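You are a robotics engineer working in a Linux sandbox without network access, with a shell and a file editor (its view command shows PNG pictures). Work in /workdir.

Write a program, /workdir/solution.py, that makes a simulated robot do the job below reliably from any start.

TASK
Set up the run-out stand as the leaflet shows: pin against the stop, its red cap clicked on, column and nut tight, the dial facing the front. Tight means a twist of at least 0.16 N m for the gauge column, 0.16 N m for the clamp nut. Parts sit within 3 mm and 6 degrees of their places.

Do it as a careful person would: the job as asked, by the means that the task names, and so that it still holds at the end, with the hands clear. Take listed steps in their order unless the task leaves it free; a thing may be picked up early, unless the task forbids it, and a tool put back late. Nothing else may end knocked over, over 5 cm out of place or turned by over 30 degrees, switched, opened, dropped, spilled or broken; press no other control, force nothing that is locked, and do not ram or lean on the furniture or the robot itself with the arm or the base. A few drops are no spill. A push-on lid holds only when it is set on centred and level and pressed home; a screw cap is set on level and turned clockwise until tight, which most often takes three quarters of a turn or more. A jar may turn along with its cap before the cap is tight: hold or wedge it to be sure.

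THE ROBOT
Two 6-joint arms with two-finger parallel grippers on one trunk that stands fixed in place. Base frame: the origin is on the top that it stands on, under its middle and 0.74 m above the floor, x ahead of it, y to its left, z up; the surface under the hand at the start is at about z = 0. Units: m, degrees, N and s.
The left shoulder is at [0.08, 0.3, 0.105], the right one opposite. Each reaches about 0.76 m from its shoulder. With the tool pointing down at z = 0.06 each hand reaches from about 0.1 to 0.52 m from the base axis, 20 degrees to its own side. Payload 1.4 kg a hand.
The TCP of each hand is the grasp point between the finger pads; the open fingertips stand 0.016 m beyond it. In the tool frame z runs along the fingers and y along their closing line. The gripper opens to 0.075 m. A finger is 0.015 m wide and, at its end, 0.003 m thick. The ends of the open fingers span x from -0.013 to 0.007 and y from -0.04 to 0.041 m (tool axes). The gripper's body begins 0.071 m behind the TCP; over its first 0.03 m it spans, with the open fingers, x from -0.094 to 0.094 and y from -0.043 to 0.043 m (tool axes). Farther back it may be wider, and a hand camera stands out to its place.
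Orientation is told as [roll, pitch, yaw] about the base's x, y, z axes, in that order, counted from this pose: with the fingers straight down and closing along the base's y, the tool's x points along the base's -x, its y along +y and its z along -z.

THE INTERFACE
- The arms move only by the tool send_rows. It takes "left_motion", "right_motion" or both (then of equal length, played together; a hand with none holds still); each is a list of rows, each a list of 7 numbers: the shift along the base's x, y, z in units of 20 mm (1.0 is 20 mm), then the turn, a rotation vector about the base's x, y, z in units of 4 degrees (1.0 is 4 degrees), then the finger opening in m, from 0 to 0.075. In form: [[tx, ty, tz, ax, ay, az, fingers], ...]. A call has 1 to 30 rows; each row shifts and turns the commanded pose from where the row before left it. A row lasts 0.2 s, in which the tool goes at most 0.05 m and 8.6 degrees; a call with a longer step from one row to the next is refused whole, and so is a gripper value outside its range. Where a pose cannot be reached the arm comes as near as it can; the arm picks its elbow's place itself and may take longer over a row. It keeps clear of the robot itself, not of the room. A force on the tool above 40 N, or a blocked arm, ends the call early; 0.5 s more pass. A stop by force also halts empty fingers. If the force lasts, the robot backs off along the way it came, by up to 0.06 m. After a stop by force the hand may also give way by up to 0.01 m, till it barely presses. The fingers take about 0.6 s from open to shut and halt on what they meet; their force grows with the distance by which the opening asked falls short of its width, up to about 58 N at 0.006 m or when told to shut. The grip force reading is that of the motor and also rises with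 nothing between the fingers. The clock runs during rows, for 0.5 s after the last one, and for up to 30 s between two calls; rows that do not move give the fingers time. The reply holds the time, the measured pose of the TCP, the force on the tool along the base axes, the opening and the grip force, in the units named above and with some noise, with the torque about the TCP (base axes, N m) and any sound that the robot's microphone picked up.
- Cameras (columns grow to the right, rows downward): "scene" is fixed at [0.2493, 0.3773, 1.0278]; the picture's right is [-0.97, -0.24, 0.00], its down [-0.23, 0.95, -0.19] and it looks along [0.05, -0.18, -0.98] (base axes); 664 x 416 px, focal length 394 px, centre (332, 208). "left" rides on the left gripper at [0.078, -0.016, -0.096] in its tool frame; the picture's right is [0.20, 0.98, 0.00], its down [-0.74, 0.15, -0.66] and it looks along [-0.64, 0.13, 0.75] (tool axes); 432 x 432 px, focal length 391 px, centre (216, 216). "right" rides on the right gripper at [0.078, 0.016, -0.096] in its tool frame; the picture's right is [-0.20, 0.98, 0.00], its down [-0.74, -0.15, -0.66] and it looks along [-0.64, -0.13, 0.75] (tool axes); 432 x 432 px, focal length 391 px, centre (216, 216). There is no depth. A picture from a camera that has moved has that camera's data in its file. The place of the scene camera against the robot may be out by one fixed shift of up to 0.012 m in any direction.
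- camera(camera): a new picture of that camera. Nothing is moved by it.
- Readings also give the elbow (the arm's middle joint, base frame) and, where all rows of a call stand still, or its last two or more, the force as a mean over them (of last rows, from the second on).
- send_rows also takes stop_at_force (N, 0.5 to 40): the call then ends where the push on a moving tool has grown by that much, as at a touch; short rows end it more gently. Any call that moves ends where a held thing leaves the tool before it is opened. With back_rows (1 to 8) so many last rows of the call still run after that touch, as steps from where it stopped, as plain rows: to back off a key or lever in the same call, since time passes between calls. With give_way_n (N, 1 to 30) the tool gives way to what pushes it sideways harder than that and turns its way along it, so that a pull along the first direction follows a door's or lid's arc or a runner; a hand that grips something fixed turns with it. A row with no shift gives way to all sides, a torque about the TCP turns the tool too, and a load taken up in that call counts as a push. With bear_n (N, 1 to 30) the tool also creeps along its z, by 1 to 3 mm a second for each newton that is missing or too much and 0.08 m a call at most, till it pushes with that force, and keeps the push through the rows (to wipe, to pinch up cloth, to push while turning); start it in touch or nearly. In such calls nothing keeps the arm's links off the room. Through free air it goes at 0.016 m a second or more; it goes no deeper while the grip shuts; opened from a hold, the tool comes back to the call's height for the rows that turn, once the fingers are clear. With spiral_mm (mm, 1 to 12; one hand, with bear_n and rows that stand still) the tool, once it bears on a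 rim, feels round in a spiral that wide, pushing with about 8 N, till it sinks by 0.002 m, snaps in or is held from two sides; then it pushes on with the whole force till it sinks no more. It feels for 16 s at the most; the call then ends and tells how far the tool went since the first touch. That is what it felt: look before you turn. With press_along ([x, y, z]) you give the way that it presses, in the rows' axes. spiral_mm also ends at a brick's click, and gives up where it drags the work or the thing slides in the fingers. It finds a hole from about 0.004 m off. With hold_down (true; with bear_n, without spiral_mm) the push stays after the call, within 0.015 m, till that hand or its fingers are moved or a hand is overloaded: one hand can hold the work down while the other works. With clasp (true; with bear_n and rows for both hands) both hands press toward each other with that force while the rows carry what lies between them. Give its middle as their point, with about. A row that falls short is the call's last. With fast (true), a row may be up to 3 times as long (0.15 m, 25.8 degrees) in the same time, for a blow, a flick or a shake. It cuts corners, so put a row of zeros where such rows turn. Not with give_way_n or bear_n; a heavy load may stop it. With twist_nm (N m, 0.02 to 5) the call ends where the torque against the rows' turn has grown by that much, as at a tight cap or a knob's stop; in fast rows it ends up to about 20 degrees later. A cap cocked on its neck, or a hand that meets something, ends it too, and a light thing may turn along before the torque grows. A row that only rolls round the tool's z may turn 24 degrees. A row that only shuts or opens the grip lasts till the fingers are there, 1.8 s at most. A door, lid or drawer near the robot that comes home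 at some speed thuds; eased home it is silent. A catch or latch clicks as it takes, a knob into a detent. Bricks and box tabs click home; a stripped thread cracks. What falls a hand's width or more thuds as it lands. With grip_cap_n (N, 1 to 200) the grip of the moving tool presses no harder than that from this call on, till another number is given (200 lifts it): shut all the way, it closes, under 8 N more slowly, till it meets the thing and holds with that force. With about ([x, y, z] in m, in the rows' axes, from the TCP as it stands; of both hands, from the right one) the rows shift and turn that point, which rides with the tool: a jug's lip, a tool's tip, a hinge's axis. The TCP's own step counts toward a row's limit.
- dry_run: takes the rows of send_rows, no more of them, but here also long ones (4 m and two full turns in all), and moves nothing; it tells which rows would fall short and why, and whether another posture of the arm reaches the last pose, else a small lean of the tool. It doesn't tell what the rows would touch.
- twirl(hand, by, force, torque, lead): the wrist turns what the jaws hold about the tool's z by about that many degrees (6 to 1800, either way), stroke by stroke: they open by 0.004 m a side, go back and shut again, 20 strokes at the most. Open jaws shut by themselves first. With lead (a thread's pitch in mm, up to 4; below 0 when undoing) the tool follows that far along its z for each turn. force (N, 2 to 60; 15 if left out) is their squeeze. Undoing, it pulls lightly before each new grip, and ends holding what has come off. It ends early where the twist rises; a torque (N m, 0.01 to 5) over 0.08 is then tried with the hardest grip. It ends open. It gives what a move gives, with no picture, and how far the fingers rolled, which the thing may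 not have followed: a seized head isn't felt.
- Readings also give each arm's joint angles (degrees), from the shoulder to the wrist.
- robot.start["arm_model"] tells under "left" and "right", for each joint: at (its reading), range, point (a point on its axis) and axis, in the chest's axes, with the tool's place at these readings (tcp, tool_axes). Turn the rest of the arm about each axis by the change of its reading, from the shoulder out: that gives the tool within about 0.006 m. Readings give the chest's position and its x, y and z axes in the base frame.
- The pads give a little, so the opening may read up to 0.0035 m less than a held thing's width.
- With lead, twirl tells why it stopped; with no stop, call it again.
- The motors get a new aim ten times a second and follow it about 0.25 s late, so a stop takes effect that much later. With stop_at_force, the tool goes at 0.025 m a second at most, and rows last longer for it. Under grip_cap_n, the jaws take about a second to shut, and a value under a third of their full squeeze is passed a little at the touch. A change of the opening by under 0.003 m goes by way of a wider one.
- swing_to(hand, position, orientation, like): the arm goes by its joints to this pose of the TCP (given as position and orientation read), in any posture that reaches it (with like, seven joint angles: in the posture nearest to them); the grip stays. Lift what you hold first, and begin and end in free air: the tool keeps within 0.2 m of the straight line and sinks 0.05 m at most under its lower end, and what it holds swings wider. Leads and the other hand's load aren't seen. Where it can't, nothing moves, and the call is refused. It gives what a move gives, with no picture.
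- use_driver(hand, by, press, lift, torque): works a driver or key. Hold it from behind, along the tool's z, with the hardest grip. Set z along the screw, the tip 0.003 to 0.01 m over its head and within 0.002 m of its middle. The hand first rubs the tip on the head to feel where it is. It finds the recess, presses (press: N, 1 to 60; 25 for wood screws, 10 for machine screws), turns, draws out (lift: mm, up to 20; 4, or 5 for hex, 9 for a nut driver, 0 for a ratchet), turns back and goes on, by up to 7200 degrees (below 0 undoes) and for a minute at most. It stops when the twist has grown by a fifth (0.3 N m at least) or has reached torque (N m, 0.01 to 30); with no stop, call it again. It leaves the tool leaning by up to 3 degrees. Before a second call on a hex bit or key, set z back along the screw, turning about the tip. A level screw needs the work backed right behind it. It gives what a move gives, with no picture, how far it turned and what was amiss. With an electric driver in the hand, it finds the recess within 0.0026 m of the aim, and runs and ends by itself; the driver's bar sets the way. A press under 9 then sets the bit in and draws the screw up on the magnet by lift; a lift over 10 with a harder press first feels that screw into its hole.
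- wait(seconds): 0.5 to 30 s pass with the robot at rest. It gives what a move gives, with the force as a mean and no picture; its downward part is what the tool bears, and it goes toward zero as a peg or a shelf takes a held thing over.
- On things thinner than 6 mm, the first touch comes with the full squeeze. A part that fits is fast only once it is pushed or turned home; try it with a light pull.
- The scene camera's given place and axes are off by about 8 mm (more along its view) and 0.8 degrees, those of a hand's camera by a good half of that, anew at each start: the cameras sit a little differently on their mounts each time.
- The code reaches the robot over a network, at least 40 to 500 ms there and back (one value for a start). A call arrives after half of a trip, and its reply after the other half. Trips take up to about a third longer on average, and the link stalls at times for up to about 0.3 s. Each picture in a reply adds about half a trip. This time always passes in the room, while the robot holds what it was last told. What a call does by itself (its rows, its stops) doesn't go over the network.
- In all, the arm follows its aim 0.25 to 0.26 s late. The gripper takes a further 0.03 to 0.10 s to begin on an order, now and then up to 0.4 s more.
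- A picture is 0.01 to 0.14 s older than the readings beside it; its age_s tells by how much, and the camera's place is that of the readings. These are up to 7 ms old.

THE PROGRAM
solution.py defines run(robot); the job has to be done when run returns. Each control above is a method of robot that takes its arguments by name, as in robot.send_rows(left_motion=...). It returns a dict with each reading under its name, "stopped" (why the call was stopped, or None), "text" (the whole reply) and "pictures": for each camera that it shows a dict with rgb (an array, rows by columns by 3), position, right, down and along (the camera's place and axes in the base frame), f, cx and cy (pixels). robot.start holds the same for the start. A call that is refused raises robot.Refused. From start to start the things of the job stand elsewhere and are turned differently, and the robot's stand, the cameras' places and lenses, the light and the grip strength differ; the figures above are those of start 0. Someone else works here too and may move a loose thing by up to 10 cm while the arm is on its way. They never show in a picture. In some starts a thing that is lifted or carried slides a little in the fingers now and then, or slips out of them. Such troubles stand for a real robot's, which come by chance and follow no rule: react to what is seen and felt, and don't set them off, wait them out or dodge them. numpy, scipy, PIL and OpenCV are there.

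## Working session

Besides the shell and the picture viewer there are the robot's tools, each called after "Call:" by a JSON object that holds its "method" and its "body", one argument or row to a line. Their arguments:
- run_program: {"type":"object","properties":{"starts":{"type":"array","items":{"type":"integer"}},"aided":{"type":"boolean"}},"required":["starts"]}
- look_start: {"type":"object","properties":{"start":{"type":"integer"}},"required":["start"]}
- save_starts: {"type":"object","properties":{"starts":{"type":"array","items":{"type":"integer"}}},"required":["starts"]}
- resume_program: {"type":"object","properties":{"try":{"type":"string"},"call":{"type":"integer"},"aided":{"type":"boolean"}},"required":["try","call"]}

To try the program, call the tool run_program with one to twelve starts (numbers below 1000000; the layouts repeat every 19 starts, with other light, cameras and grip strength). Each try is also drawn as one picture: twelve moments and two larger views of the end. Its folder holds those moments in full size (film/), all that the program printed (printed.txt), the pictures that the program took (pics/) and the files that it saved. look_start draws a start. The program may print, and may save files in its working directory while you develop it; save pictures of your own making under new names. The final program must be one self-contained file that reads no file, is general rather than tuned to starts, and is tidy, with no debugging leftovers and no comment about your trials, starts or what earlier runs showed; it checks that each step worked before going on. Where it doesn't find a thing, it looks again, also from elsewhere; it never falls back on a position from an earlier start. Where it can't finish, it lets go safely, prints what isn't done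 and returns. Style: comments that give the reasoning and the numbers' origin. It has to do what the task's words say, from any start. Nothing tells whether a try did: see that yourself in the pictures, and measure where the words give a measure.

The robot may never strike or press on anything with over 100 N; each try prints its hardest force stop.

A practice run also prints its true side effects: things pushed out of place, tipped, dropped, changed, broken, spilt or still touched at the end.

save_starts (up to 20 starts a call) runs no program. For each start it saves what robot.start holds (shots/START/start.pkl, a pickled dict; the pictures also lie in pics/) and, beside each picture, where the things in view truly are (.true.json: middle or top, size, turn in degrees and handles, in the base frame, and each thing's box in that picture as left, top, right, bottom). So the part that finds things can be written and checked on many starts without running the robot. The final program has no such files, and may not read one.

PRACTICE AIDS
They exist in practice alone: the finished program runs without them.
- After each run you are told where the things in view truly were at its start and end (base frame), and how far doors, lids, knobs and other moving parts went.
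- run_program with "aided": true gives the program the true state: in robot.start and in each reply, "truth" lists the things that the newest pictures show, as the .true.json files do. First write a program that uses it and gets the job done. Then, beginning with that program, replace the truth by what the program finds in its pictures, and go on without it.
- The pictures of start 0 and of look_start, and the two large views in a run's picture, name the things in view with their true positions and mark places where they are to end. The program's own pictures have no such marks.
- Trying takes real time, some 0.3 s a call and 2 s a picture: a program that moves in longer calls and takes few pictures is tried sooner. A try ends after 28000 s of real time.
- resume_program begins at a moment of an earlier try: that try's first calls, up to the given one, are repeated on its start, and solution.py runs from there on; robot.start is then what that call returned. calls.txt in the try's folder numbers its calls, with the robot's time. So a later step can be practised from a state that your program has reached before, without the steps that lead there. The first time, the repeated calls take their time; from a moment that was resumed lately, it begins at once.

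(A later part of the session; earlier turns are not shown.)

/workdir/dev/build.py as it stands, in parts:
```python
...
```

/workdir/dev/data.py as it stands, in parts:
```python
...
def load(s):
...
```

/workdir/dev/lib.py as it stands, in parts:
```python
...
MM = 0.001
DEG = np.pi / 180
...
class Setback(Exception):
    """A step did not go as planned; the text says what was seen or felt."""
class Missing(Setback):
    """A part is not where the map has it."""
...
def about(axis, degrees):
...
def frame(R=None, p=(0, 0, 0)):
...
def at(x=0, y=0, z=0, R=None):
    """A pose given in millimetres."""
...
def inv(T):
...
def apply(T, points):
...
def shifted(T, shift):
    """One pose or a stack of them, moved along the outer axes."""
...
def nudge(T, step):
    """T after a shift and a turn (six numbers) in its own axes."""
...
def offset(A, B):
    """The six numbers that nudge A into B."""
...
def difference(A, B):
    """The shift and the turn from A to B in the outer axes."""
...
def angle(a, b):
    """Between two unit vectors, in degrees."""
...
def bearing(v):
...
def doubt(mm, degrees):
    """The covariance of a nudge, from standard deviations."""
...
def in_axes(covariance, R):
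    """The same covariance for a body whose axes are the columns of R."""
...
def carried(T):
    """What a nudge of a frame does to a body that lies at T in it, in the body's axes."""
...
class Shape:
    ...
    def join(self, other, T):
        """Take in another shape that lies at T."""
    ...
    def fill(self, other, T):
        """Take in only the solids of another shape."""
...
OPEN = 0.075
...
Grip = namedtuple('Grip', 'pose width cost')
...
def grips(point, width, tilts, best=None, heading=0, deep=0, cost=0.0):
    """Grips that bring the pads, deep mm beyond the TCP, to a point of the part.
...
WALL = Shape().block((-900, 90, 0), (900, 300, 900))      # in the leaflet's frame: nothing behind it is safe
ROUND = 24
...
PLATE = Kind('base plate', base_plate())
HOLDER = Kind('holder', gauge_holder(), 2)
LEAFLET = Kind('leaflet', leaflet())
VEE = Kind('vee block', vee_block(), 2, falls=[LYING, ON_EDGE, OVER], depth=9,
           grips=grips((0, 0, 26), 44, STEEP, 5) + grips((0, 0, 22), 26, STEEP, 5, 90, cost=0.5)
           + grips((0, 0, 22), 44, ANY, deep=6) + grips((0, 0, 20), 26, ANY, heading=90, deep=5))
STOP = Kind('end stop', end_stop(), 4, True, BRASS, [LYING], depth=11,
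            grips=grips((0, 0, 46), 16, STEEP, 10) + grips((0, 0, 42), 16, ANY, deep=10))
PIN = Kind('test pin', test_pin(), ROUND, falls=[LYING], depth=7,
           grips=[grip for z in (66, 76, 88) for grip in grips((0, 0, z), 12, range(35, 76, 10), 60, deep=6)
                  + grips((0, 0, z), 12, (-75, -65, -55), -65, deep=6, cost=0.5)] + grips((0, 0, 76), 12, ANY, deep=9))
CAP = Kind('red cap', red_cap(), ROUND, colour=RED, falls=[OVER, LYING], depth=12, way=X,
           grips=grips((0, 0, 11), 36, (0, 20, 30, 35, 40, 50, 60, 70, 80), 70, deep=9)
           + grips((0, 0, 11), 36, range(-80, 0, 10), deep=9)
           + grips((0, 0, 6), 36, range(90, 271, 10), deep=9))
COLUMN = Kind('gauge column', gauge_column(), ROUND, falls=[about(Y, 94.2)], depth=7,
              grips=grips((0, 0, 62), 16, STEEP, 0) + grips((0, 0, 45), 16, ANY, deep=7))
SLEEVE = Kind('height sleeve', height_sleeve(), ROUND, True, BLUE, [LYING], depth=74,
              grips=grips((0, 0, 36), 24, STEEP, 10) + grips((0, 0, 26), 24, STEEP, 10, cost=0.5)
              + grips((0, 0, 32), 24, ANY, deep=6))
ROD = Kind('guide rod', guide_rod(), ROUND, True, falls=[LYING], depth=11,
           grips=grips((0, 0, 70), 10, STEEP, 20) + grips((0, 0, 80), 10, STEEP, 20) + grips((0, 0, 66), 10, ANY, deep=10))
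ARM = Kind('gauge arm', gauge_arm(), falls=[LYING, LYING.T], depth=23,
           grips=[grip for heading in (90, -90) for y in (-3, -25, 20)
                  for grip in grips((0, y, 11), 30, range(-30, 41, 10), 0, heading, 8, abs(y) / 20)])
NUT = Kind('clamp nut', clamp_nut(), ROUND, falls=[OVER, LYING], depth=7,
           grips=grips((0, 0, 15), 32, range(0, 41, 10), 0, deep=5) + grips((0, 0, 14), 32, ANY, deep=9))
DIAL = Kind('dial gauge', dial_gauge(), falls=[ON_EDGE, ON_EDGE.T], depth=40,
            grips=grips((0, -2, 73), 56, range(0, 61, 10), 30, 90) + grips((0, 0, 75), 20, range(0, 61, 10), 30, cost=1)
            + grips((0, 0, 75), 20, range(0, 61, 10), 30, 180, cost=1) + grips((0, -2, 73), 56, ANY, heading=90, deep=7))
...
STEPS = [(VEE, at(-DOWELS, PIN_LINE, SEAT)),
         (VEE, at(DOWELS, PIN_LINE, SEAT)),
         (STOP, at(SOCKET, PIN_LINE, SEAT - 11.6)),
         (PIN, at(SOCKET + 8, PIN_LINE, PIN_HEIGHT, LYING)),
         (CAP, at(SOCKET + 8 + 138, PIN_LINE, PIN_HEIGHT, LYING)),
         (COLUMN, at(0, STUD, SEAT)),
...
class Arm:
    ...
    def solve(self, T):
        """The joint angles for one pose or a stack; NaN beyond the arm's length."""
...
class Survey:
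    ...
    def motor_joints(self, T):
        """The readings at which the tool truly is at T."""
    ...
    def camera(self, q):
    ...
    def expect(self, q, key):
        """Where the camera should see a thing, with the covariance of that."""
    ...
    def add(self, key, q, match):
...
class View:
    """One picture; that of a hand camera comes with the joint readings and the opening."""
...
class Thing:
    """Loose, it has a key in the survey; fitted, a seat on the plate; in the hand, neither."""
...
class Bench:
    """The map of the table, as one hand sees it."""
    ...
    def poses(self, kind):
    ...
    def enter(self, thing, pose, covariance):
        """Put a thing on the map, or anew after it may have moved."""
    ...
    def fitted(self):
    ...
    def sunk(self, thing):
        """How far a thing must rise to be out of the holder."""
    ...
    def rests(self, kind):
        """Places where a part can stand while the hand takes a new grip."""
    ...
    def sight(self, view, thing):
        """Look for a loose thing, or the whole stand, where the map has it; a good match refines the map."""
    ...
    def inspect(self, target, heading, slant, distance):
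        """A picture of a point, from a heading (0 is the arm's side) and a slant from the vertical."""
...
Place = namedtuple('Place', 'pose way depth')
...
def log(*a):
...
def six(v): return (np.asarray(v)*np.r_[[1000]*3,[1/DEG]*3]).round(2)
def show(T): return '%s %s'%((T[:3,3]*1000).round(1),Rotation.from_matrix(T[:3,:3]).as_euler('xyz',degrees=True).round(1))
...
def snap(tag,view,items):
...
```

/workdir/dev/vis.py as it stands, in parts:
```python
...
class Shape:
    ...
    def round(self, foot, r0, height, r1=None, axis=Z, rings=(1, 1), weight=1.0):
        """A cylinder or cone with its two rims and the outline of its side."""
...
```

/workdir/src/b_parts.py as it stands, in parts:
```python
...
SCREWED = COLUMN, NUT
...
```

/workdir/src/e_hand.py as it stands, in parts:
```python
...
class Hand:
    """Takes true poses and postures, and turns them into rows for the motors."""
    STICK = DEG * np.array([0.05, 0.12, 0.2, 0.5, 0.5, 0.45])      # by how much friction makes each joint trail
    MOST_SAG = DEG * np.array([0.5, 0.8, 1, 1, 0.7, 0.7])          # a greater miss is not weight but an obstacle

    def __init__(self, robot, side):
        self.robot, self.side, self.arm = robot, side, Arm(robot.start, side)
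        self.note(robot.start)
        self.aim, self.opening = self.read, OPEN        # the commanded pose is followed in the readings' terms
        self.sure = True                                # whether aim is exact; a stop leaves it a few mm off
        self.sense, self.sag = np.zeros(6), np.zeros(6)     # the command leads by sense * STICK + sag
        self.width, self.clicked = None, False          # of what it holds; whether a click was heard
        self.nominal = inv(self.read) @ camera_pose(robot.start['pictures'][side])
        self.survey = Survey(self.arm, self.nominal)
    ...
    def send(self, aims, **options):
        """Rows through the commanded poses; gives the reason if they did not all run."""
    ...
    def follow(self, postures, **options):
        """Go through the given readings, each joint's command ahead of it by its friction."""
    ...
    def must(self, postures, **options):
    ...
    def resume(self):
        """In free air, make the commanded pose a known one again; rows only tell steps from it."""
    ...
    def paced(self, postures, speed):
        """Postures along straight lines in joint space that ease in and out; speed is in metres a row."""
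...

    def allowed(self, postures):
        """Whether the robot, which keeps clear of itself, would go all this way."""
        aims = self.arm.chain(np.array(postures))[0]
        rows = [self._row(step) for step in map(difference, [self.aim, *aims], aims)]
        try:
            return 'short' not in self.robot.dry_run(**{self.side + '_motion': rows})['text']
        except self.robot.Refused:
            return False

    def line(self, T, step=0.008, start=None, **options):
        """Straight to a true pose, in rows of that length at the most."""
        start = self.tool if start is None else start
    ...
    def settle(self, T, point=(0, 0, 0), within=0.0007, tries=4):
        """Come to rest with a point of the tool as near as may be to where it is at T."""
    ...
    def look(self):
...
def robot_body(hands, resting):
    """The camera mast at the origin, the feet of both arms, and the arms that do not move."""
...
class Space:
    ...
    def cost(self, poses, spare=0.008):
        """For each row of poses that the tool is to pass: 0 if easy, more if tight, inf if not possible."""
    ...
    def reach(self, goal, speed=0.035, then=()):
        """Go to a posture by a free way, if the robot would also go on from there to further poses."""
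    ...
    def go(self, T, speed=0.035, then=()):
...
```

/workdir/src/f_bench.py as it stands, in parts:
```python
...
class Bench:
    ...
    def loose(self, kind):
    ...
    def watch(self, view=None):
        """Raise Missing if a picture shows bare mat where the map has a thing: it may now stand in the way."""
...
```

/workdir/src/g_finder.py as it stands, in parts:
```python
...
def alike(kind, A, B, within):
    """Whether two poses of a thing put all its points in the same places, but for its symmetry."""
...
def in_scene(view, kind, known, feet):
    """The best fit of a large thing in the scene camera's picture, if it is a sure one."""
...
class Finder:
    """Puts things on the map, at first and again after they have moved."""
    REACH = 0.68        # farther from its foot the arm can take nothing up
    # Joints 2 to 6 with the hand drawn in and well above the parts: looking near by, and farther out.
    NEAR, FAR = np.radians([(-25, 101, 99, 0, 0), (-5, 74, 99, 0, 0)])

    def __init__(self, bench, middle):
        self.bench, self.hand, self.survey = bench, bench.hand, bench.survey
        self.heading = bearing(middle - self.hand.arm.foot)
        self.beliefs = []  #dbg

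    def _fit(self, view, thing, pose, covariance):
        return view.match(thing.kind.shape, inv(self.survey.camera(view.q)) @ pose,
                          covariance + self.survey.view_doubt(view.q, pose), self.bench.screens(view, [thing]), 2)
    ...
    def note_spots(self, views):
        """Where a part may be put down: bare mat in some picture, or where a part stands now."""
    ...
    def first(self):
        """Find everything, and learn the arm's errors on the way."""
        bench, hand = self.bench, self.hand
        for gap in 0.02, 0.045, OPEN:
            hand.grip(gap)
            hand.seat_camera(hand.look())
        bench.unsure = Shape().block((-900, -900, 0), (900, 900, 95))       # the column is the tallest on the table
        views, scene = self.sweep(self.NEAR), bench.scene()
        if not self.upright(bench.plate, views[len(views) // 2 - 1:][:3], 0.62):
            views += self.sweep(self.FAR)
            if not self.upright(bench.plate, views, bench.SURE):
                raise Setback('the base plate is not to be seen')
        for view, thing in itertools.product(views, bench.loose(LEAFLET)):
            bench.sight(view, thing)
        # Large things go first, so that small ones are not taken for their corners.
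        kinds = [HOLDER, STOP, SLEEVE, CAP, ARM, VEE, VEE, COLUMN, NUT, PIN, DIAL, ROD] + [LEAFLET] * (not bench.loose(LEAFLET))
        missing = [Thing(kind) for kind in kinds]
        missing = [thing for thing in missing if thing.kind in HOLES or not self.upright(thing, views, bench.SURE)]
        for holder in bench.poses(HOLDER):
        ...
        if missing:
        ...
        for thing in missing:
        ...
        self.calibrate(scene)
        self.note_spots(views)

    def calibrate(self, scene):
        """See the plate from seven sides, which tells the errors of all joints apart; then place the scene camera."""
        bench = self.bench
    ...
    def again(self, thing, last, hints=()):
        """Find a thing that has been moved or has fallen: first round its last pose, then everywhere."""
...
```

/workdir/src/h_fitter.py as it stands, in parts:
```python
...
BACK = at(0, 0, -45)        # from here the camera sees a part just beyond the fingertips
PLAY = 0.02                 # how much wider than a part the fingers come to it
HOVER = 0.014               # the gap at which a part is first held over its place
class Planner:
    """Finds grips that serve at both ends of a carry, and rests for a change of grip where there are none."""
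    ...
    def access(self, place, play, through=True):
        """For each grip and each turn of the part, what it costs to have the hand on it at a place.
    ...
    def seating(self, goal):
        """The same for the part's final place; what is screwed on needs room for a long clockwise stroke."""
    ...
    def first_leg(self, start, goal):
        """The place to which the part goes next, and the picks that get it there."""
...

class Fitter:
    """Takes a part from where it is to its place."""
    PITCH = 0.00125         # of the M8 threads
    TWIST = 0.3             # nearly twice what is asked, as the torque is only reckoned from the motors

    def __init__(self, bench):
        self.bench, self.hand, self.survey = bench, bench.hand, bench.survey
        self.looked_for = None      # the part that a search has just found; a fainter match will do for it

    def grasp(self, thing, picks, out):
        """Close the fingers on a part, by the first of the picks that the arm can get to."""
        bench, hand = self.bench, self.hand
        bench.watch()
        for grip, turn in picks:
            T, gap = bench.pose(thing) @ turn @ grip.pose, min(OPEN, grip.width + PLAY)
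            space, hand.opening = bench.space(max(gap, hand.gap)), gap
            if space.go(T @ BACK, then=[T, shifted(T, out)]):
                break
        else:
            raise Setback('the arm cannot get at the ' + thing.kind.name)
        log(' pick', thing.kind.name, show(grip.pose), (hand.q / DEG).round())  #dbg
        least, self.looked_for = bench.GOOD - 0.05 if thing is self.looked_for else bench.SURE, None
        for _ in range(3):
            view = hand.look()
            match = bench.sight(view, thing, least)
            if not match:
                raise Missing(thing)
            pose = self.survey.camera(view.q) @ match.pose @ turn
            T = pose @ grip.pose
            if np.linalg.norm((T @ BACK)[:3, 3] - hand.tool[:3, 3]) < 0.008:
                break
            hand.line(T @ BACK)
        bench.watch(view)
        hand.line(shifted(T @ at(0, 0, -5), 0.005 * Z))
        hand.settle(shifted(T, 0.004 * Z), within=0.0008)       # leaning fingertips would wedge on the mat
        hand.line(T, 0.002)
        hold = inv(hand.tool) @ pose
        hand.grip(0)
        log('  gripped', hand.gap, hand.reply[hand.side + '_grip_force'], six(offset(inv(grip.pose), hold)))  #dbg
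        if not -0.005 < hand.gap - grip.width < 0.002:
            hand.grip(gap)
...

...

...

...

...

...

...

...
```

```bash
cd /workdir && python - <<'E'
s=open('src/h_fitter.py').read()
head=s[:s.index('class Fitter:')]
new='''class Fitter:
    """Takes a part from where it is to its place."""
    PITCH = 0.00125         # of the M8 threads
    TWIST = 0.3             # nearly twice what is asked, as the torque is only reckoned from the motors
    STROKE = 204            # degrees that the 30 rows of one call turn

    def __init__(self, bench):
        self.bench, self.hand, self.survey = bench, bench.hand, bench.survey
        self.looked_for = None      # the part that a search has just found; a fainter match will do for it
        self.exit = None            # the straight way out of the tight place that the hand is in

    def withdraw(self):
        exit, self.exit = self.exit, None
        if exit is not None:
            self.hand.line(exit, 0.006)
        self.hand.resume()

    def grasp(self, thing, picks, out):
        """Close the fingers on a part, by the first of the picks that the arm can get to."""
        bench, hand = self.bench, self.hand
        bench.watch()
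        for grip, turn in picks:
            T, gap = bench.pose(thing) @ turn @ grip.pose, min(OPEN, grip.width + PLAY)
            space, hand.opening = bench.space(max(gap, hand.gap)), gap
            if space.go(T @ BACK, then=[T, shifted(T, out)]):
                break
        else:
            raise Setback('the arm cannot get at the ' + thing.kind.name)
        log(' pick', thing.kind.name, show(grip.pose), (hand.q / DEG).round())  #dbg
        least, self.looked_for = bench.GOOD - 0.05 if thing is self.looked_for else bench.SURE, None
        for _ in range(3):
            view = hand.look()
            match = bench.sight(view, thing, least)
            if not match:
                raise Missing(thing)
            pose = self.survey.camera(view.q) @ match.pose @ turn
            T = pose @ grip.pose
            if np.linalg.norm((T @ BACK)[:3, 3] - hand.tool[:3, 3]) < 0.008:
                break
            hand.line(T @ BACK)
        bench.watch(view)
        self.exit = T @ BACK
        hand.line(shifted(T @ at(0, 0, -5), 0.005 * Z))
        hand.settle(shifted(T, 0.004 * Z), within=0.0008)       # leaning fingertips would wedge on the mat
        hand.line(T, 0.002)
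        hold = inv(hand.tool) @ pose
        self.close(thing, grip.width)
        log('  gripped', hand.gap, hand.reply[hand.side + '_grip_force'], six(offset(inv(grip.pose), hold)))  #dbg
        # The pads centre the part and square it up, but leave it as it was in their own plane.
        slid = offset(np.eye(4), hold @ grip.pose) * [1, 0, 1, 0, 1, 0]
        bench.held, bench.hold = thing, nudge(np.eye(4), slid) @ inv(grip.pose)
        self.exit = shifted(T, out)

    def close(self, thing, width):
        """Shut the fingers, and make sure by their opening that the part is between them."""
        hand, gap = self.hand, self.hand.opening
        hand.grip(0)
        if not -0.005 < hand.gap - width < 0.002:
            log('  closed on', hand.gap)  #dbg
            hand.grip(gap)
            raise Missing(thing)
        hand.width = width

    def open(self, play=PLAY / 2):
        """Take the push off and let go; the map then has the part where the fingers had it."""
        bench, hand = self.bench, self.hand
        tool, width, hand.width = hand.tool, hand.width, None
        hand.line(tool)
        hand.grip(width + play)
        bench.enter(bench.held, tool @ bench.hold, doubt(1.5, 1.5))
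        bench.held, self.exit = None, tool @ BACK

    def check_hold(self, view):
        """See how the part lies in the fingers now; it may have slid between the pads."""
        bench = self.bench
        kind, to_part = bench.held.kind, carried(bench.hold)
        expected, screens = inv(self.survey.mount) @ bench.hold, bench.screens(view, [bench.held])
        best, least = None, bench.FAINT
        for mm, degrees in (1, 1.5), (4, 7):
            match = view.match(kind.shape, expected, to_part @ doubt([mm, 0.4, mm], [0.7, degrees, 0.7]) @ to_part.T, screens)
            if match and match.score > least:
                best, least = match, match.score + 0.05
        if best:
            log('  hold', 'score %.2f len %d' % (best.score, best.length), six(offset(np.eye(4), self.survey.mount @ best.pose @ inv(bench.hold))), self.hand.gap, snap('hold', view, [(kind.shape, best.pose)]))  #dbg
            bench.hold = self.survey.mount @ best.pose
        else:
            log('  hold NOT SEEN', snap('hold', view, [(kind.shape, expected)]))  #dbg
            self.hand.grip(0)       # a new reading of the opening tells whether it is gone

    def plate_here(self, view):
        """The plate's pose as this very picture has it, so that what is left of the arm's errors cancels."""
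        bench = self.bench
        stand, screens = bench.stand(), bench.screens(view, [bench.plate] + bench.fitted())
        expected, covariance = self.survey.expect(view.q, bench.plate.key)
        match = view.match(stand, expected, 2 * covariance + doubt([0.7, 0.7, 0.3], 0.1), screens)
        if match: log('  plate', 'score %.2f len %d' % (match.score, match.length), six(offset(expected, match.pose)), snap('plate', view, [(stand, match.pose)] + ([(bench.held.kind.shape, inv(self.survey.mount) @ bench.hold)] if bench.held else [])))  #dbg
        if not match or match.length < 60:      # too little of it is in view to tell
            return bench.pose(bench.plate)
        if match.score < bench.SURE:            # it may have been pushed along
            spread = doubt([5, 5, 0.3], [0.1, 0.1, 2])
            wide = view.match(stand, expected, covariance + spread, screens)
            if wide and wide.score > max(bench.SURE, match.score + 0.12):
                log('  plate shifted', 'score %.2f' % wide.score, six(offset(expected, wide.pose)))  #dbg
                match = wide
                bench.enter(bench.plate, bench.pose(bench.plate), spread)
                self.survey.add(bench.plate.key, view.q, match)
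            elif match.score < bench.FAINT:
                raise Missing(bench.plate)
        return self.survey.camera(view.q) @ match.pose

    def bring(self, places, final=False):
        """Carry the held part to just before the best of some places; gives that place and the part's turn."""
        bench, kind = self.bench, self.bench.held.kind
        bench.watch()
        planner = Planner(bench, bench.held, [Grip(inv(bench.hold), self.hand.width, 0)])
        costs = np.array([(planner.seating(place) if final else planner.access(place, PLAY / 2))[0] for place in places])
        for i, j in zip(*np.unravel_index(np.argsort(costs, None)[:6], costs.shape)):
            place, home = places[i], places[i].pose @ kind.turns[j] @ inv(bench.hold)
            if costs[i, j] < np.inf and bench.space().go(shifted(home, (place.depth + HOVER) * place.way), 0.025, [home]):
                return place, kind.turns[j]
        raise Setback('the arm cannot bring the %s to its place' % kind.name)

    def slide(self, home, way, depth, press):
        """Let the part go in, by short steps, till the arm trails by press; gives how far it stays short of home.

        The arm pushes with about 3.3 N for each millimetre that it trails.
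        """
        hand, tip = self.hand, self.bench.hold[:3, 3]
        level = short = (apply(hand.tool, tip) - apply(home, tip)) @ way
        hand.clicked = False
        while level > -press and short - level < press + 0.001 and not (hand.clicked and short < 0.003):
            before, level = level, max(-press, level - (0.005 if 0.004 < short < depth - 0.005 and short - level < 0.002 else 0.002))
            hand.line(shifted(home, level * way), 0.0025, shifted(home, before * way))
            miss = apply(hand.tool, tip) - apply(home, tip)
            short = miss @ way
            log('     slide level %.1f short %.1f' % (level / MM, short / MM), ((miss - way * short) / MM).round(1), six(difference(hand.tool, home))[3:], hand.force)  #dbg
        return short

    def set_down(self, rests):
        """Lay the held part on the handiest of some rests."""
        bench, hand, thing = self.bench, self.hand, self.bench.held
        place, turn = self.bring(rests)
        self.check_hold(hand.look())
        home = place.pose @ turn @ inv(bench.hold)
        self.exit = shifted(home, HOVER * Z)
        hand.settle(shifted(home, 0.004 * Z), within=0.001)
        self.slide(home, Z, 0, 0.002)
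        self.open()
        lying = place.pose @ turn
        bench.enter(thing, frame(lying[:3, :3], [*bench.pose(thing)[:2, 3], lying[2, 3]]), doubt(2, 1.5))
        self.withdraw()

    def line_up(self, seat):
        """Hold the part 4 mm before its place, by sight; gives the tool's pose at home and the way out."""
        bench, hand, kind = self.bench, self.hand, self.bench.held.kind
        for _ in range(5):
            view = hand.look()
            self.check_hold(view)
            plate = self.plate_here(view)
            home, way = plate @ seat @ inv(bench.hold), plate[:3, :3] @ kind.way
            near = shifted(home, (kind.depth + 0.004) * way)
            miss = difference(hand.tool @ bench.hold, near @ bench.hold)
            log('  miss', six(miss))  #dbg
            hand.settle(near, bench.hold[:3, 3])
            if np.linalg.norm(miss[:3]) < 0.0015:
                break
        return home, way

    def insert(self, seat):
        """Put the held part into its place, or onto the start of its thread; gives the tool's pose at home."""
        bench, hand, kind = self.bench, self.hand, self.bench.held.kind
        press = 0.011 if kind is CAP else 0.003 if kind in SCREWED else 0.004
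        enough = {COLUMN: 0.0045, NUT: 0.0075}.get(kind, 0.002)     # a thread takes 3 and 6 mm before the seat
        for attempt in range(4):
            home, way = self.line_up(seat)
            self.exit = shifted(home, (kind.depth + 0.008) * way)
            short = self.slide(home, way, kind.depth, press)
            if short > enough:      # the part may be home all the same, if it has slid in the fingers
                pose = home @ bench.hold
                self.check_hold(hand.look())
                home = pose @ inv(bench.hold)
                short = (hand.tool @ bench.hold - pose)[:3, 3] @ way
            if short > enough and attempt % 2:      # sight has failed twice: feel for the hole
                hand.line(hand.tool)
                hand.send([hand.aim] * 3, bear_n=10, spiral_mm=3, press_along=(-way).tolist())
                log('   spiral', hand.reply['text'][-300:])  #dbg
                home = shifted(hand.tool, -((hand.tool @ bench.hold - pose)[:3, 3] @ way) * way)
                short = self.slide(home, way, kind.depth, press)
            if short < enough:
                return home
            self.withdraw()
        raise Setback('the %s does not go into its place' % kind.name)

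    def screw(self, axis):
        """Turn the held part clockwise about the z of its seat, stroke by stroke, until it is tight."""
        bench, hand, thing, hold, width = self.bench, self.hand, self.bench.held, self.bench.hold, self.hand.width

        def tool(degrees, level):
            return axis @ frame(about(Z, degrees), level * Z) @ inv(hold)

        def arc(start, end, level, lead=0.0):
            turns = np.linspace(start, end, 2 + int(abs(end - start) / 7))[1:]
            return self.survey.motor_joints(np.array([tool(a, level + lead * (a - start) / 360) for a in turns]))

        level, steps = apply(inv(axis), apply(hand.tool, hold[:3, 3]))[2], np.arange(6, self.STROKE + 1, 6)
        space = bench.space(width + PLAY, False, [thing])
        forth, back = (np.cumprod(space.cost(np.array([[tool(sense * a, level), tool(sense * a, 0)] for a in steps])) < 2.5).sum() * 6
                       for sense in (-1, 1))
        while forth > 0 and not hand.allowed(arc(0, -forth, level)):
            forth -= 12
        back = min(back, self.STROKE - forth)
        while back > 0 and not hand.allowed(arc(0, back, level)):
            back -= 12
        log('  strokes', forth, back, 'level %.1f' % (level / MM))  #dbg
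        start, total, press, tight = 0, 0, 0.003, False
        while not tight and total < 10 * 360 and forth + back > 40:     # neither thread has more than six turns
            try:
                stopped = hand.follow(arc(start, -forth, level - press, self.PITCH), twist_nm=self.TWIST) or ''
                now = inv(axis) @ hand.tool @ hold
                turned = (start - bearing(now[:3, 0]) + 30) % 360 - 30
                log('   stroke', stopped[:60], 'turned %.0f' % turned, show(now), hand.force, hand.moment)  #dbg
            finally:        # what is on its thread cannot be drawn out
                self.open(0.014)
            hand.resume()
            # A stop that comes again at once with a new grip is the seat, not a snag.
            tight, total = 'torque' in stopped and turned < 25 and total > 0, total + max(turned, 30)
            level, press = max(0, level - self.PITCH * turned / 360), 0.0015
            hand.must(arc(start - turned, 0 if tight else back, level))
            self.exit, start = hand.tool @ BACK, back
            if not tight:
                hand.settle(tool(start, level), hold[:3, 3], 0.001, 2)
                self.close(thing, width)
                bench.held = thing
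        if not tight:
            self.open()
            raise Setback('the %s does not get tight' % thing.kind.name)

    def measure(self, view, thing, seat):
        """Where on the plate a picture shows a part that should be at a seat; None if it is not near there."""
        kind = thing.kind
        plate = inv(self.survey.camera(view.q)) @ self.plate_here(view)
        spread = in_axes(doubt(1.2 + 2.5 * kind.way, 2), seat[:3, :3])
        match = view.match(kind.shape, plate @ seat, spread, self.bench.screens(view, [thing]))
        if match: log('  seat', kind.name, 'score %.2f len %d' % (match.score, match.length), six(offset(plate @ seat, match.pose)), snap('seat', view, [(kind.shape, match.pose)]))  #dbg
        if match and match.score > self.bench.GOOD:
            return inv(plate) @ match.pose

    def confirm(self, thing, seat):
        """See that a part sits at its seat: from where the hand is and, in doubt, from either side."""
        bench, kind, found = self.bench, thing.kind, None
        # Inside the 3 mm and 6 degrees that are allowed; the gauge arm droops till the nut clamps it.
        mm, degrees = (3, 6.5) if kind is ARM else (1.5, 3) if kind in SCREWED else (2.2, 4)
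        for heading in None, -50, 50:
            middle = apply(bench.pose(bench.plate) @ seat, kind.middle)
            view = self.hand.look() if heading is None else bench.inspect(middle, heading, 50, 0.2)
            seen = view and self.measure(view, thing, seat)
            if seen is not None:
                found, swing = seen, offset(seat, seen)[3:5 if len(kind.turns) >= ROUND else 6]
                if np.linalg.norm(apply(seen, kind.middle) - apply(seat, kind.middle)) < mm * MM and np.linalg.norm(swing) < degrees * DEG:
                    thing.seat = seen if kind is ARM else seat
                    return
        thing.seat = None
        if found is None:
            raise Missing(thing)
        bench.enter(thing, bench.pose(bench.plate) @ found, doubt(1, 1.5))
        raise Setback('the %s does not sit right' % kind.name)

    def fit(self, thing, seat):
        """Get a part to its seat, from wherever it lies or from the hand."""
        bench, hand, kind = self.bench, self.hand, thing.kind
        plate, on_thread = bench.pose(bench.plate), False
        goal = Place(plate @ seat, plate[:3, :3] @ kind.way, kind.depth)
        for _ in range(4):
            if bench.held:
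                break
            start, away = Place(bench.pose(thing), Z, bench.sunk(thing)), difference(goal.pose, bench.pose(thing))[:3]
            along = away @ goal.way
            if np.linalg.norm(away - along * goal.way) < 0.008 and -0.003 < along < goal.depth + 0.004:     # it is partly in
                start = Place(start.pose, goal.way, goal.depth - along)
                on_thread = kind in SCREWED and np.linalg.norm(away[:2]) < 0.002 and angle(start.pose[:3, 2], Z) < 5
            place, picks = Planner(bench, thing, kind.grips).first_leg(start, goal)
            self.grasp(thing, picks, (start.depth + HOVER) * start.way)
            if not on_thread:
                self.withdraw()
                self.check_hold(hand.look())
                if place is not goal:
                    self.set_down([place])
        if not bench.held:
            raise Setback('no grip serves for the ' + kind.name)
        if on_thread:
            self.screw(goal.pose @ frame(about(Z, bearing((inv(goal.pose) @ bench.pose(thing))[:3, 0]))))
        else:
            seat = seat @ self.bring([goal], True)[1]
            # The pin comes down clear of the stop, and is then slid up to it.
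            clear = 0.003 * (kind is PIN)
            home = self.insert(shifted(seat, clear * X))
            if kind in SCREWED:
                self.screw(home @ bench.hold)
            else:
                if clear:
                    hand.line(hand.tool)
                    self.slide(shifted(hand.tool, -clear * plate[:3, 0]), plate[:3, 0], 0, 0.002)
                self.open()
        self.withdraw()
        self.confirm(thing, seat)
'''
open('src/h_fitter.py','w').write(head+new)
open('src/i_job.py','w').write('''

# ---------------------------------------------------------------- the job

class Job:
    """Goes through the leaflet's steps, and makes good what goes wrong on the way."""
    TRIES = 10      # for one step

    def __init__(self, robot):
        self.robot, self.hands = robot, [Hand(robot, side) for side in ('left', 'right')]
        self.bench = self.finder = self.fitter = None
        self.parts = {}     # the thing that serves for each step, once it is chosen

    def begin(self):
        """Find the work, with the arm that is nearer to it."""
        for hand in self.hands:
            hand.draw_in()
        feet, known = np.array([hand.arm.foot for hand in self.hands]), robot_body(self.hands, self.hands)
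        scene = View(self.robot.camera(camera='scene')['pictures']['scene'])
        leaflet, middle = in_scene(scene, LEAFLET, known, feet), np.array([0.3, 0, 0])
        if leaflet is not None:
            known.fill(LEAFLET.shape, leaflet).fill(WALL, leaflet)
            middle = apply(leaflet, -0.29 * Y)      # the work lies in front of it
        plate = in_scene(scene, PLATE, known, feet)
        middle = middle if plate is None else plate[:3, 3]
        for hand in sorted(self.hands, key=lambda hand: np.linalg.norm(hand.arm.foot - middle)):
            log('arm', hand.side, middle, leaflet is not None and show(leaflet))  #dbg
            self.bench = Bench(hand, robot_body(self.hands, [other for other in self.hands if other is not hand]))
            self.finder, self.fitter = Finder(self.bench, middle), Fitter(self.bench)
            if leaflet is not None:
                self.bench.enter(Thing(LEAFLET), leaflet, doubt([20, 20, 0.5], [0.3, 0.3, 2]))
            if self.finder.first():
                return
        raise Setback('no base plate is to be seen within reach')

    def recover(self, trouble, seat):
        """Get the hand clear and the map right again."""
        bench, hand, fitter = self.bench, self.bench.hand, self.fitter
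        lost, hints = getattr(trouble, 'thing', None), []
        if isinstance(trouble, Dropped):
            lost, hand.width = bench.held, None
            hints = [self.bench.survey.poses[lost.key], bench.pose(bench.plate) @ seat]
            bench.enter(lost, bench.pose(lost), doubt(5, 5))
            bench.held, width = None, lost.kind.grips[0].width
            hand.grip(width + PLAY)
            fitter.exit = hand.tool @ BACK if fitter.exit is not None else None
        fitter.withdraw()
        if lost:
            self.finder.again(lost, bench.pose(lost), hints)
            fitter.looked_for = lost
        elif bench.held:
            fitter.set_down(bench.rests(bench.held))

    def step(self, number):
        (kind, seat), bench, trouble = STEPS[number], self.bench, None
        if number not in self.parts:
            goal = apply(bench.pose(bench.plate), seat[:3, 3])
            self.parts[number] = min(bench.loose(kind), key=lambda thing: np.linalg.norm(bench.pose(thing)[:3, 3] - goal))
        thing = self.parts[number]
        for _ in range(self.TRIES):
            log('STEP', number, kind.name, trouble or '', 't=%.0f' % bench.hand.reply['time'])  #dbg
            try:
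                if trouble:
                    self.recover(trouble, seat)
                if thing not in bench.things:
                    raise Missing(thing)
                return self.fitter.fit(thing, seat)
            except Setback as setback:
                print('%s: %s' % (kind.name, setback))
                trouble = setback
        raise Setback('gave up on the ' + kind.name)

    def check(self):
        """Look the finished stand over from both sides; gives the steps that no longer hold."""
        bench, doubtful = self.bench, dict(self.parts)
        for heading in -45, 45:
            view = bench.inspect(apply(bench.pose(bench.plate), 0.07 * Z), heading, 50, 0.28)
            for number, thing in list(doubtful.items()) if view else ():
                seen = self.fitter.measure(view, thing, thing.seat)
                if seen is not None and alike(thing.kind, seen, thing.seat, 0.004):
                    del doubtful[number]
        log('doubtful', list(doubtful))  #dbg

    def finish(self):
        """Put down what the hand still holds, and draw it clear."""
        bench, hand = self.bench, self.bench.hand
        self.fitter.withdraw()
        if bench.held:
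            self.fitter.set_down(bench.rests(bench.held))
        bench.space().reach(np.r_[hand.q[0], hand.DRAWN_IN])


def run(robot):
    job = Job(robot)
    try:
        job.begin()
        for number in range(len(STEPS)):
            job.step(number)
        job.check()
    except Setback as setback:
        print(setback)
    try:
        if job.bench:
            job.finish()
    except Setback as setback:
        print(setback)
    undone = [kind.name for number, (kind, _) in enumerate(STEPS) if number not in job.parts or job.parts[number].seat is None]
    print('Not fitted: ' + ', '.join(undone) if undone else 'The stand is set up.')
    log('END', undone, 't=%.0f' % job.hands[0].robot.camera(camera='scene').get('time', 0))  #dbg
''')
s=open('src/e_hand.py').read()
s=s.replace('''is not weight but an obstacle
''','''is not weight but an obstacle
    DRAWN_IN = DEG * np.array([-25, 101, 99, 0, 0])                 # joints 2 to 6, with the hand well above the parts
''')
s=s.replace('''    def allowed(self, postures):''','''    def draw_in(self):
        """Up and in toward the arm's own foot, without a swing to the side, where nothing has been seen yet."""
        first = self.arm.solve(shifted(self.read, 0.04 * Z - 0.07 * about(Z, self.q[0] / DEG)[:, 0]))
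        first = np.clip(first, self.arm.limits[:, 0] + 3 * DEG, self.arm.limits[:, 1] - 3 * DEG)
        self.must(self.paced([self.q, first, np.r_[self.q[0], self.DRAWN_IN]], 0.03))

    def allowed(self, postures):''')
open('src/e_hand.py','w').write(s)
s=open('src/g_finder.py').read()
s=s.replace('''    # Joints 2 to 6 with the hand drawn in and well above the parts: looking near by, and farther out.
    NEAR, FAR = np.radians([(-25, 101, 99, 0, 0), (-5, 74, 99, 0, 0)])
''','''    NEAR, FAR = Hand.DRAWN_IN, DEG * np.array([-5, 74, 99, 0, 0])       # postures for looking near by and farther out
''')
s=s.replace('''        """Find everything, and learn the arm's errors on the way."""''','''        """Find everything, and learn the arm's errors on the way; False if the work is not for this arm."""''')
s=s.replace('''                raise Setback('the base plate is not to be seen')
''','''                return False
        if np.linalg.norm(bench.pose(bench.plate)[:3, 3] - hand.arm.foot) > 0.44:
            return False
''')
s=s.replace('''        self.note_spots(views)

''','''        self.note_spots(views)
        return True

''')
open('src/g_finder.py','w').write(s)
E
python dev/build.py && cat > dev/t11.py <<'E'
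from lib import *
import pickle,json,glob,time,sys
KINDS={'stand base':PLATE,'vee block':VEE,'end stop':STOP,'stepped test pin':PIN,'guide rod':ROD,'height sleeve':SLEEVE,'gauge arm':ARM,'dial gauge':DIAL,'turning cap':CAP,'gauge column':COLUMN,'clamp nut':NUT,'gauge holder':HOLDER,'leaflet':LEAFLET}
def truth_pose(t): return frame(about(Z,t['yaw']),[*t['centre'][:2],t['foot_top_z'][0]])
class R: pass
def world(s):
    from data import load
    D=load(s);r=R();r.start=D['start'];T={}
    for L in [v['truth'] for v in D['views'] if v['truth']]+[r.start['truth']]:
        for t in (L['things'] if isinstance(L,dict) else L): T[t['name']+(str(np.round(t['centre'],1)) if 'vee' in t['name'] else '')]=t
    hands=[Hand(r,x) for x in('left','right')];h,idle=hands if s not in(10,14,15) else hands[::-1]
    idle.q=np.r_[idle.q[0],Hand.DRAWN_IN]
    b=Bench(h,robot_body(hands,[idle]))
    for t in T.values():
        k=KINDS.get(t['name'])
        if k: b.enter(b.plate if k is PLATE else Thing(k),truth_pose(t),doubt(1,1))
    b.spots=[b.pose(t)[:3,3]*[1,1,0] for t in b.things if t.kind.grips and not b.sunk(t)]
    return b
E
cat > dev/t10.py <<'E'
from t11 import *
import lib
lib.log=lambda *a:None
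for s in map(int,sys.argv[1:]) if sys.argv[1:] else range(19):
    b=world(s);out=[];t0=time.time()
    for kind,seat in STEPS:
        th=b.loose(kind)
        if not th: out.append('    -    ');continue
        th=th[0];P=b.pose(b.plate);goal=Place(P@seat,P[:3,:3]@kind.way,kind.depth);tag=''
        for _ in range(3):
            pl,c=Planner(b,th,kind.grips).first_leg(Place(b.pose(th),Z,b.sunk(th)),goal)
            if pl is goal: break
            tag+='H' if pl.pose[2,3]>0.03 else 'T';b.enter(th,pl.pose,doubt(1,1))
        th.seat=seat
        out.append('%2s%4.1f/%3d'%(tag,c[0][0].cost,round(angle(-Z,c[0][0].pose[:3,2]))) if c else '   NONE   ')
    print('%2d'%s,*out,round(time.time()-t0,1),round(np.linalg.norm(P[:3,3]-b.hand.arm.foot),2),flush=True)
E
cd dev && timeout 550 python t10.py
```

```text
 0    0.2/  0    0.2/  0    0.0/ 10    0.6/ 75  H 0.0/ 70    0.0/  0    0.0/ 10    0.4/ 30    0.6/ 10    0.4/ 10    0.0/ 30 10.8 0.29
 1    1.0/ 30    0.2/  0    0.0/ 10    0.5/ 65    1.2/ 40    0.0/  0    0.0/ 10    0.4/ 30    1.0/  0    0.4/ 10    0.4/ 40 6.1 0.26
 2    0.2/  0    0.2/  0    0.0/ 10    0.6/ 75  T 0.8/ 50    0.4/ 10    0.0/ 10    0.4/ 30    1.2/  0    0.4/ 10    0.4/ 40 11.3 0.29
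 3    0.7/ 10    0.7/  0    0.0/ 10    0.6/ 75    1.2/ 40    0.4/ 10    0.0/ 10    0.0/ 20    0.6/ 10    0.4/ 10    0.0/ 30 5.8 0.25
 4    0.2/  0    0.7/  0    0.0/ 10    0.6/ 75    1.2/ 40    0.4/ 10    0.0/ 10    0.0/ 20    0.6/ 10    0.4/ 10    0.0/ 30 5.5 0.29
 5    0.2/  0    0.2/  0    0.0/ 10    0.5/ 65  T 0.8/ 50    0.0/  0    0.0/ 10    0.4/ 30    0.6/ 10    0.0/  0    0.4/ 40 14.1 0.25
 6    0.2/  0     -        0.0/ 10    0.2/ 65    1.2/ 40    0.0/  0    0.0/ 10    0.0/ 20    1.0/ 20    0.4/ 10    0.0/ 30 6.1 0.28
 7    0.2/  0    0.2/  0    0.0/ 10    0.6/ 75    1.4/ 35    0.4/ 10    0.4/ 20    0.0/ 20    NONE       0.4/ 10    0.4/ 40 6.5 0.35
 8    0.2/  0    0.2/  0    0.4/ 20    0.5/ 65  T 0.8/ 50    0.0/  0    0.0/ 10    0.0/ 20    0.6/ 10    0.0/  0    1.0/ 30 15.3 0.24
 9    0.2/  0    0.7/  0    0.0/ 10    0.6/ 75    1.2/ 40    0.0/  0    0.0/ 10    0.0/ 20    0.1/  0    0.0/  0    0.0/ 30 6.8 0.25
10    0.2/  0    0.6/ 10    0.0/ 10    0.6/ 75  H 0.4/ 60    0.8/ 20    1.2/ 40    0.0/ 20    0.6/ 10    3.2/ 20    0.0/ 30 12.7 0.36
11    0.2/  0    0.7/ 10    0.0/ 10    0.6/ 75  H 0.4/ 60    0.0/  0    0.0/ 10    0.0/ 20    1.4/ 10    0.4/ 10    0.4/ 40 13.2 0.26
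12    0.2/  0    0.2/  0    0.0/ 10    0.6/ 75  H 0.4/ 60    0.4/ 10    0.0/ 10    0.0/ 20  T 0.1/  0    0.4/ 10    0.0/ 30 12.7 0.3
13    1.1/ 20    0.2/  0    0.0/ 10    0.6/ 75    1.2/ 40    0.0/  0    0.0/ 10    0.0/ 20    1.0/  0    0.4/ 10    0.8/ 50 6.2 0.27
14    0.7/  0    0.2/ 10    0.8/ 30    0.6/ 75  H 0.4/ 80    0.8/ 20    0.4/ 20    0.0/ 20    0.1/  0    0.4/ 10    0.4/ 20 11.0 0.31
15    0.2/  0    0.2/ 10    0.4/  0    0.6/ 75  H 0.4/ 60    0.8/ 20    0.8/ 30    0.0/ 20    0.6/ 10    0.4/ 10    0.0/ 30 11.3 0.34
16    0.7/  0     -        0.0/ 10    0.2/ 55  T 0.8/ 50    0.0/  0    0.0/ 10    0.0/ 20    0.6/ 10    0.0/  0    0.0/ 30 13.1 0.24
17    0.2/  0    0.7/  0    0.4/ 20    0.6/ 75    1.4/ 35    0.8/ 20    0.0/ 10    0.4/ 30    0.6/ 10    0.4/ 10    0.4/ 40 4.4 0.34
18    0.2/  0    0.2/  0    0.8/ 30    0.5/ 65    1.2/ 40    0.0/  0    0.8/ 30    0.4/ 30    1.4/ 10    0.4/ 10    0.8/ 50 4.6 0.31/workdir/dev/t10.py:11: UserWarning: Gimbal lock detected. Setting third angle to zero since it is not possible to uniquely determine all angles.
  pl,c=Planner(b,th,kind.grips).first_leg(Place(b.pose(th),Z,b.sunk(th)),goal)
```

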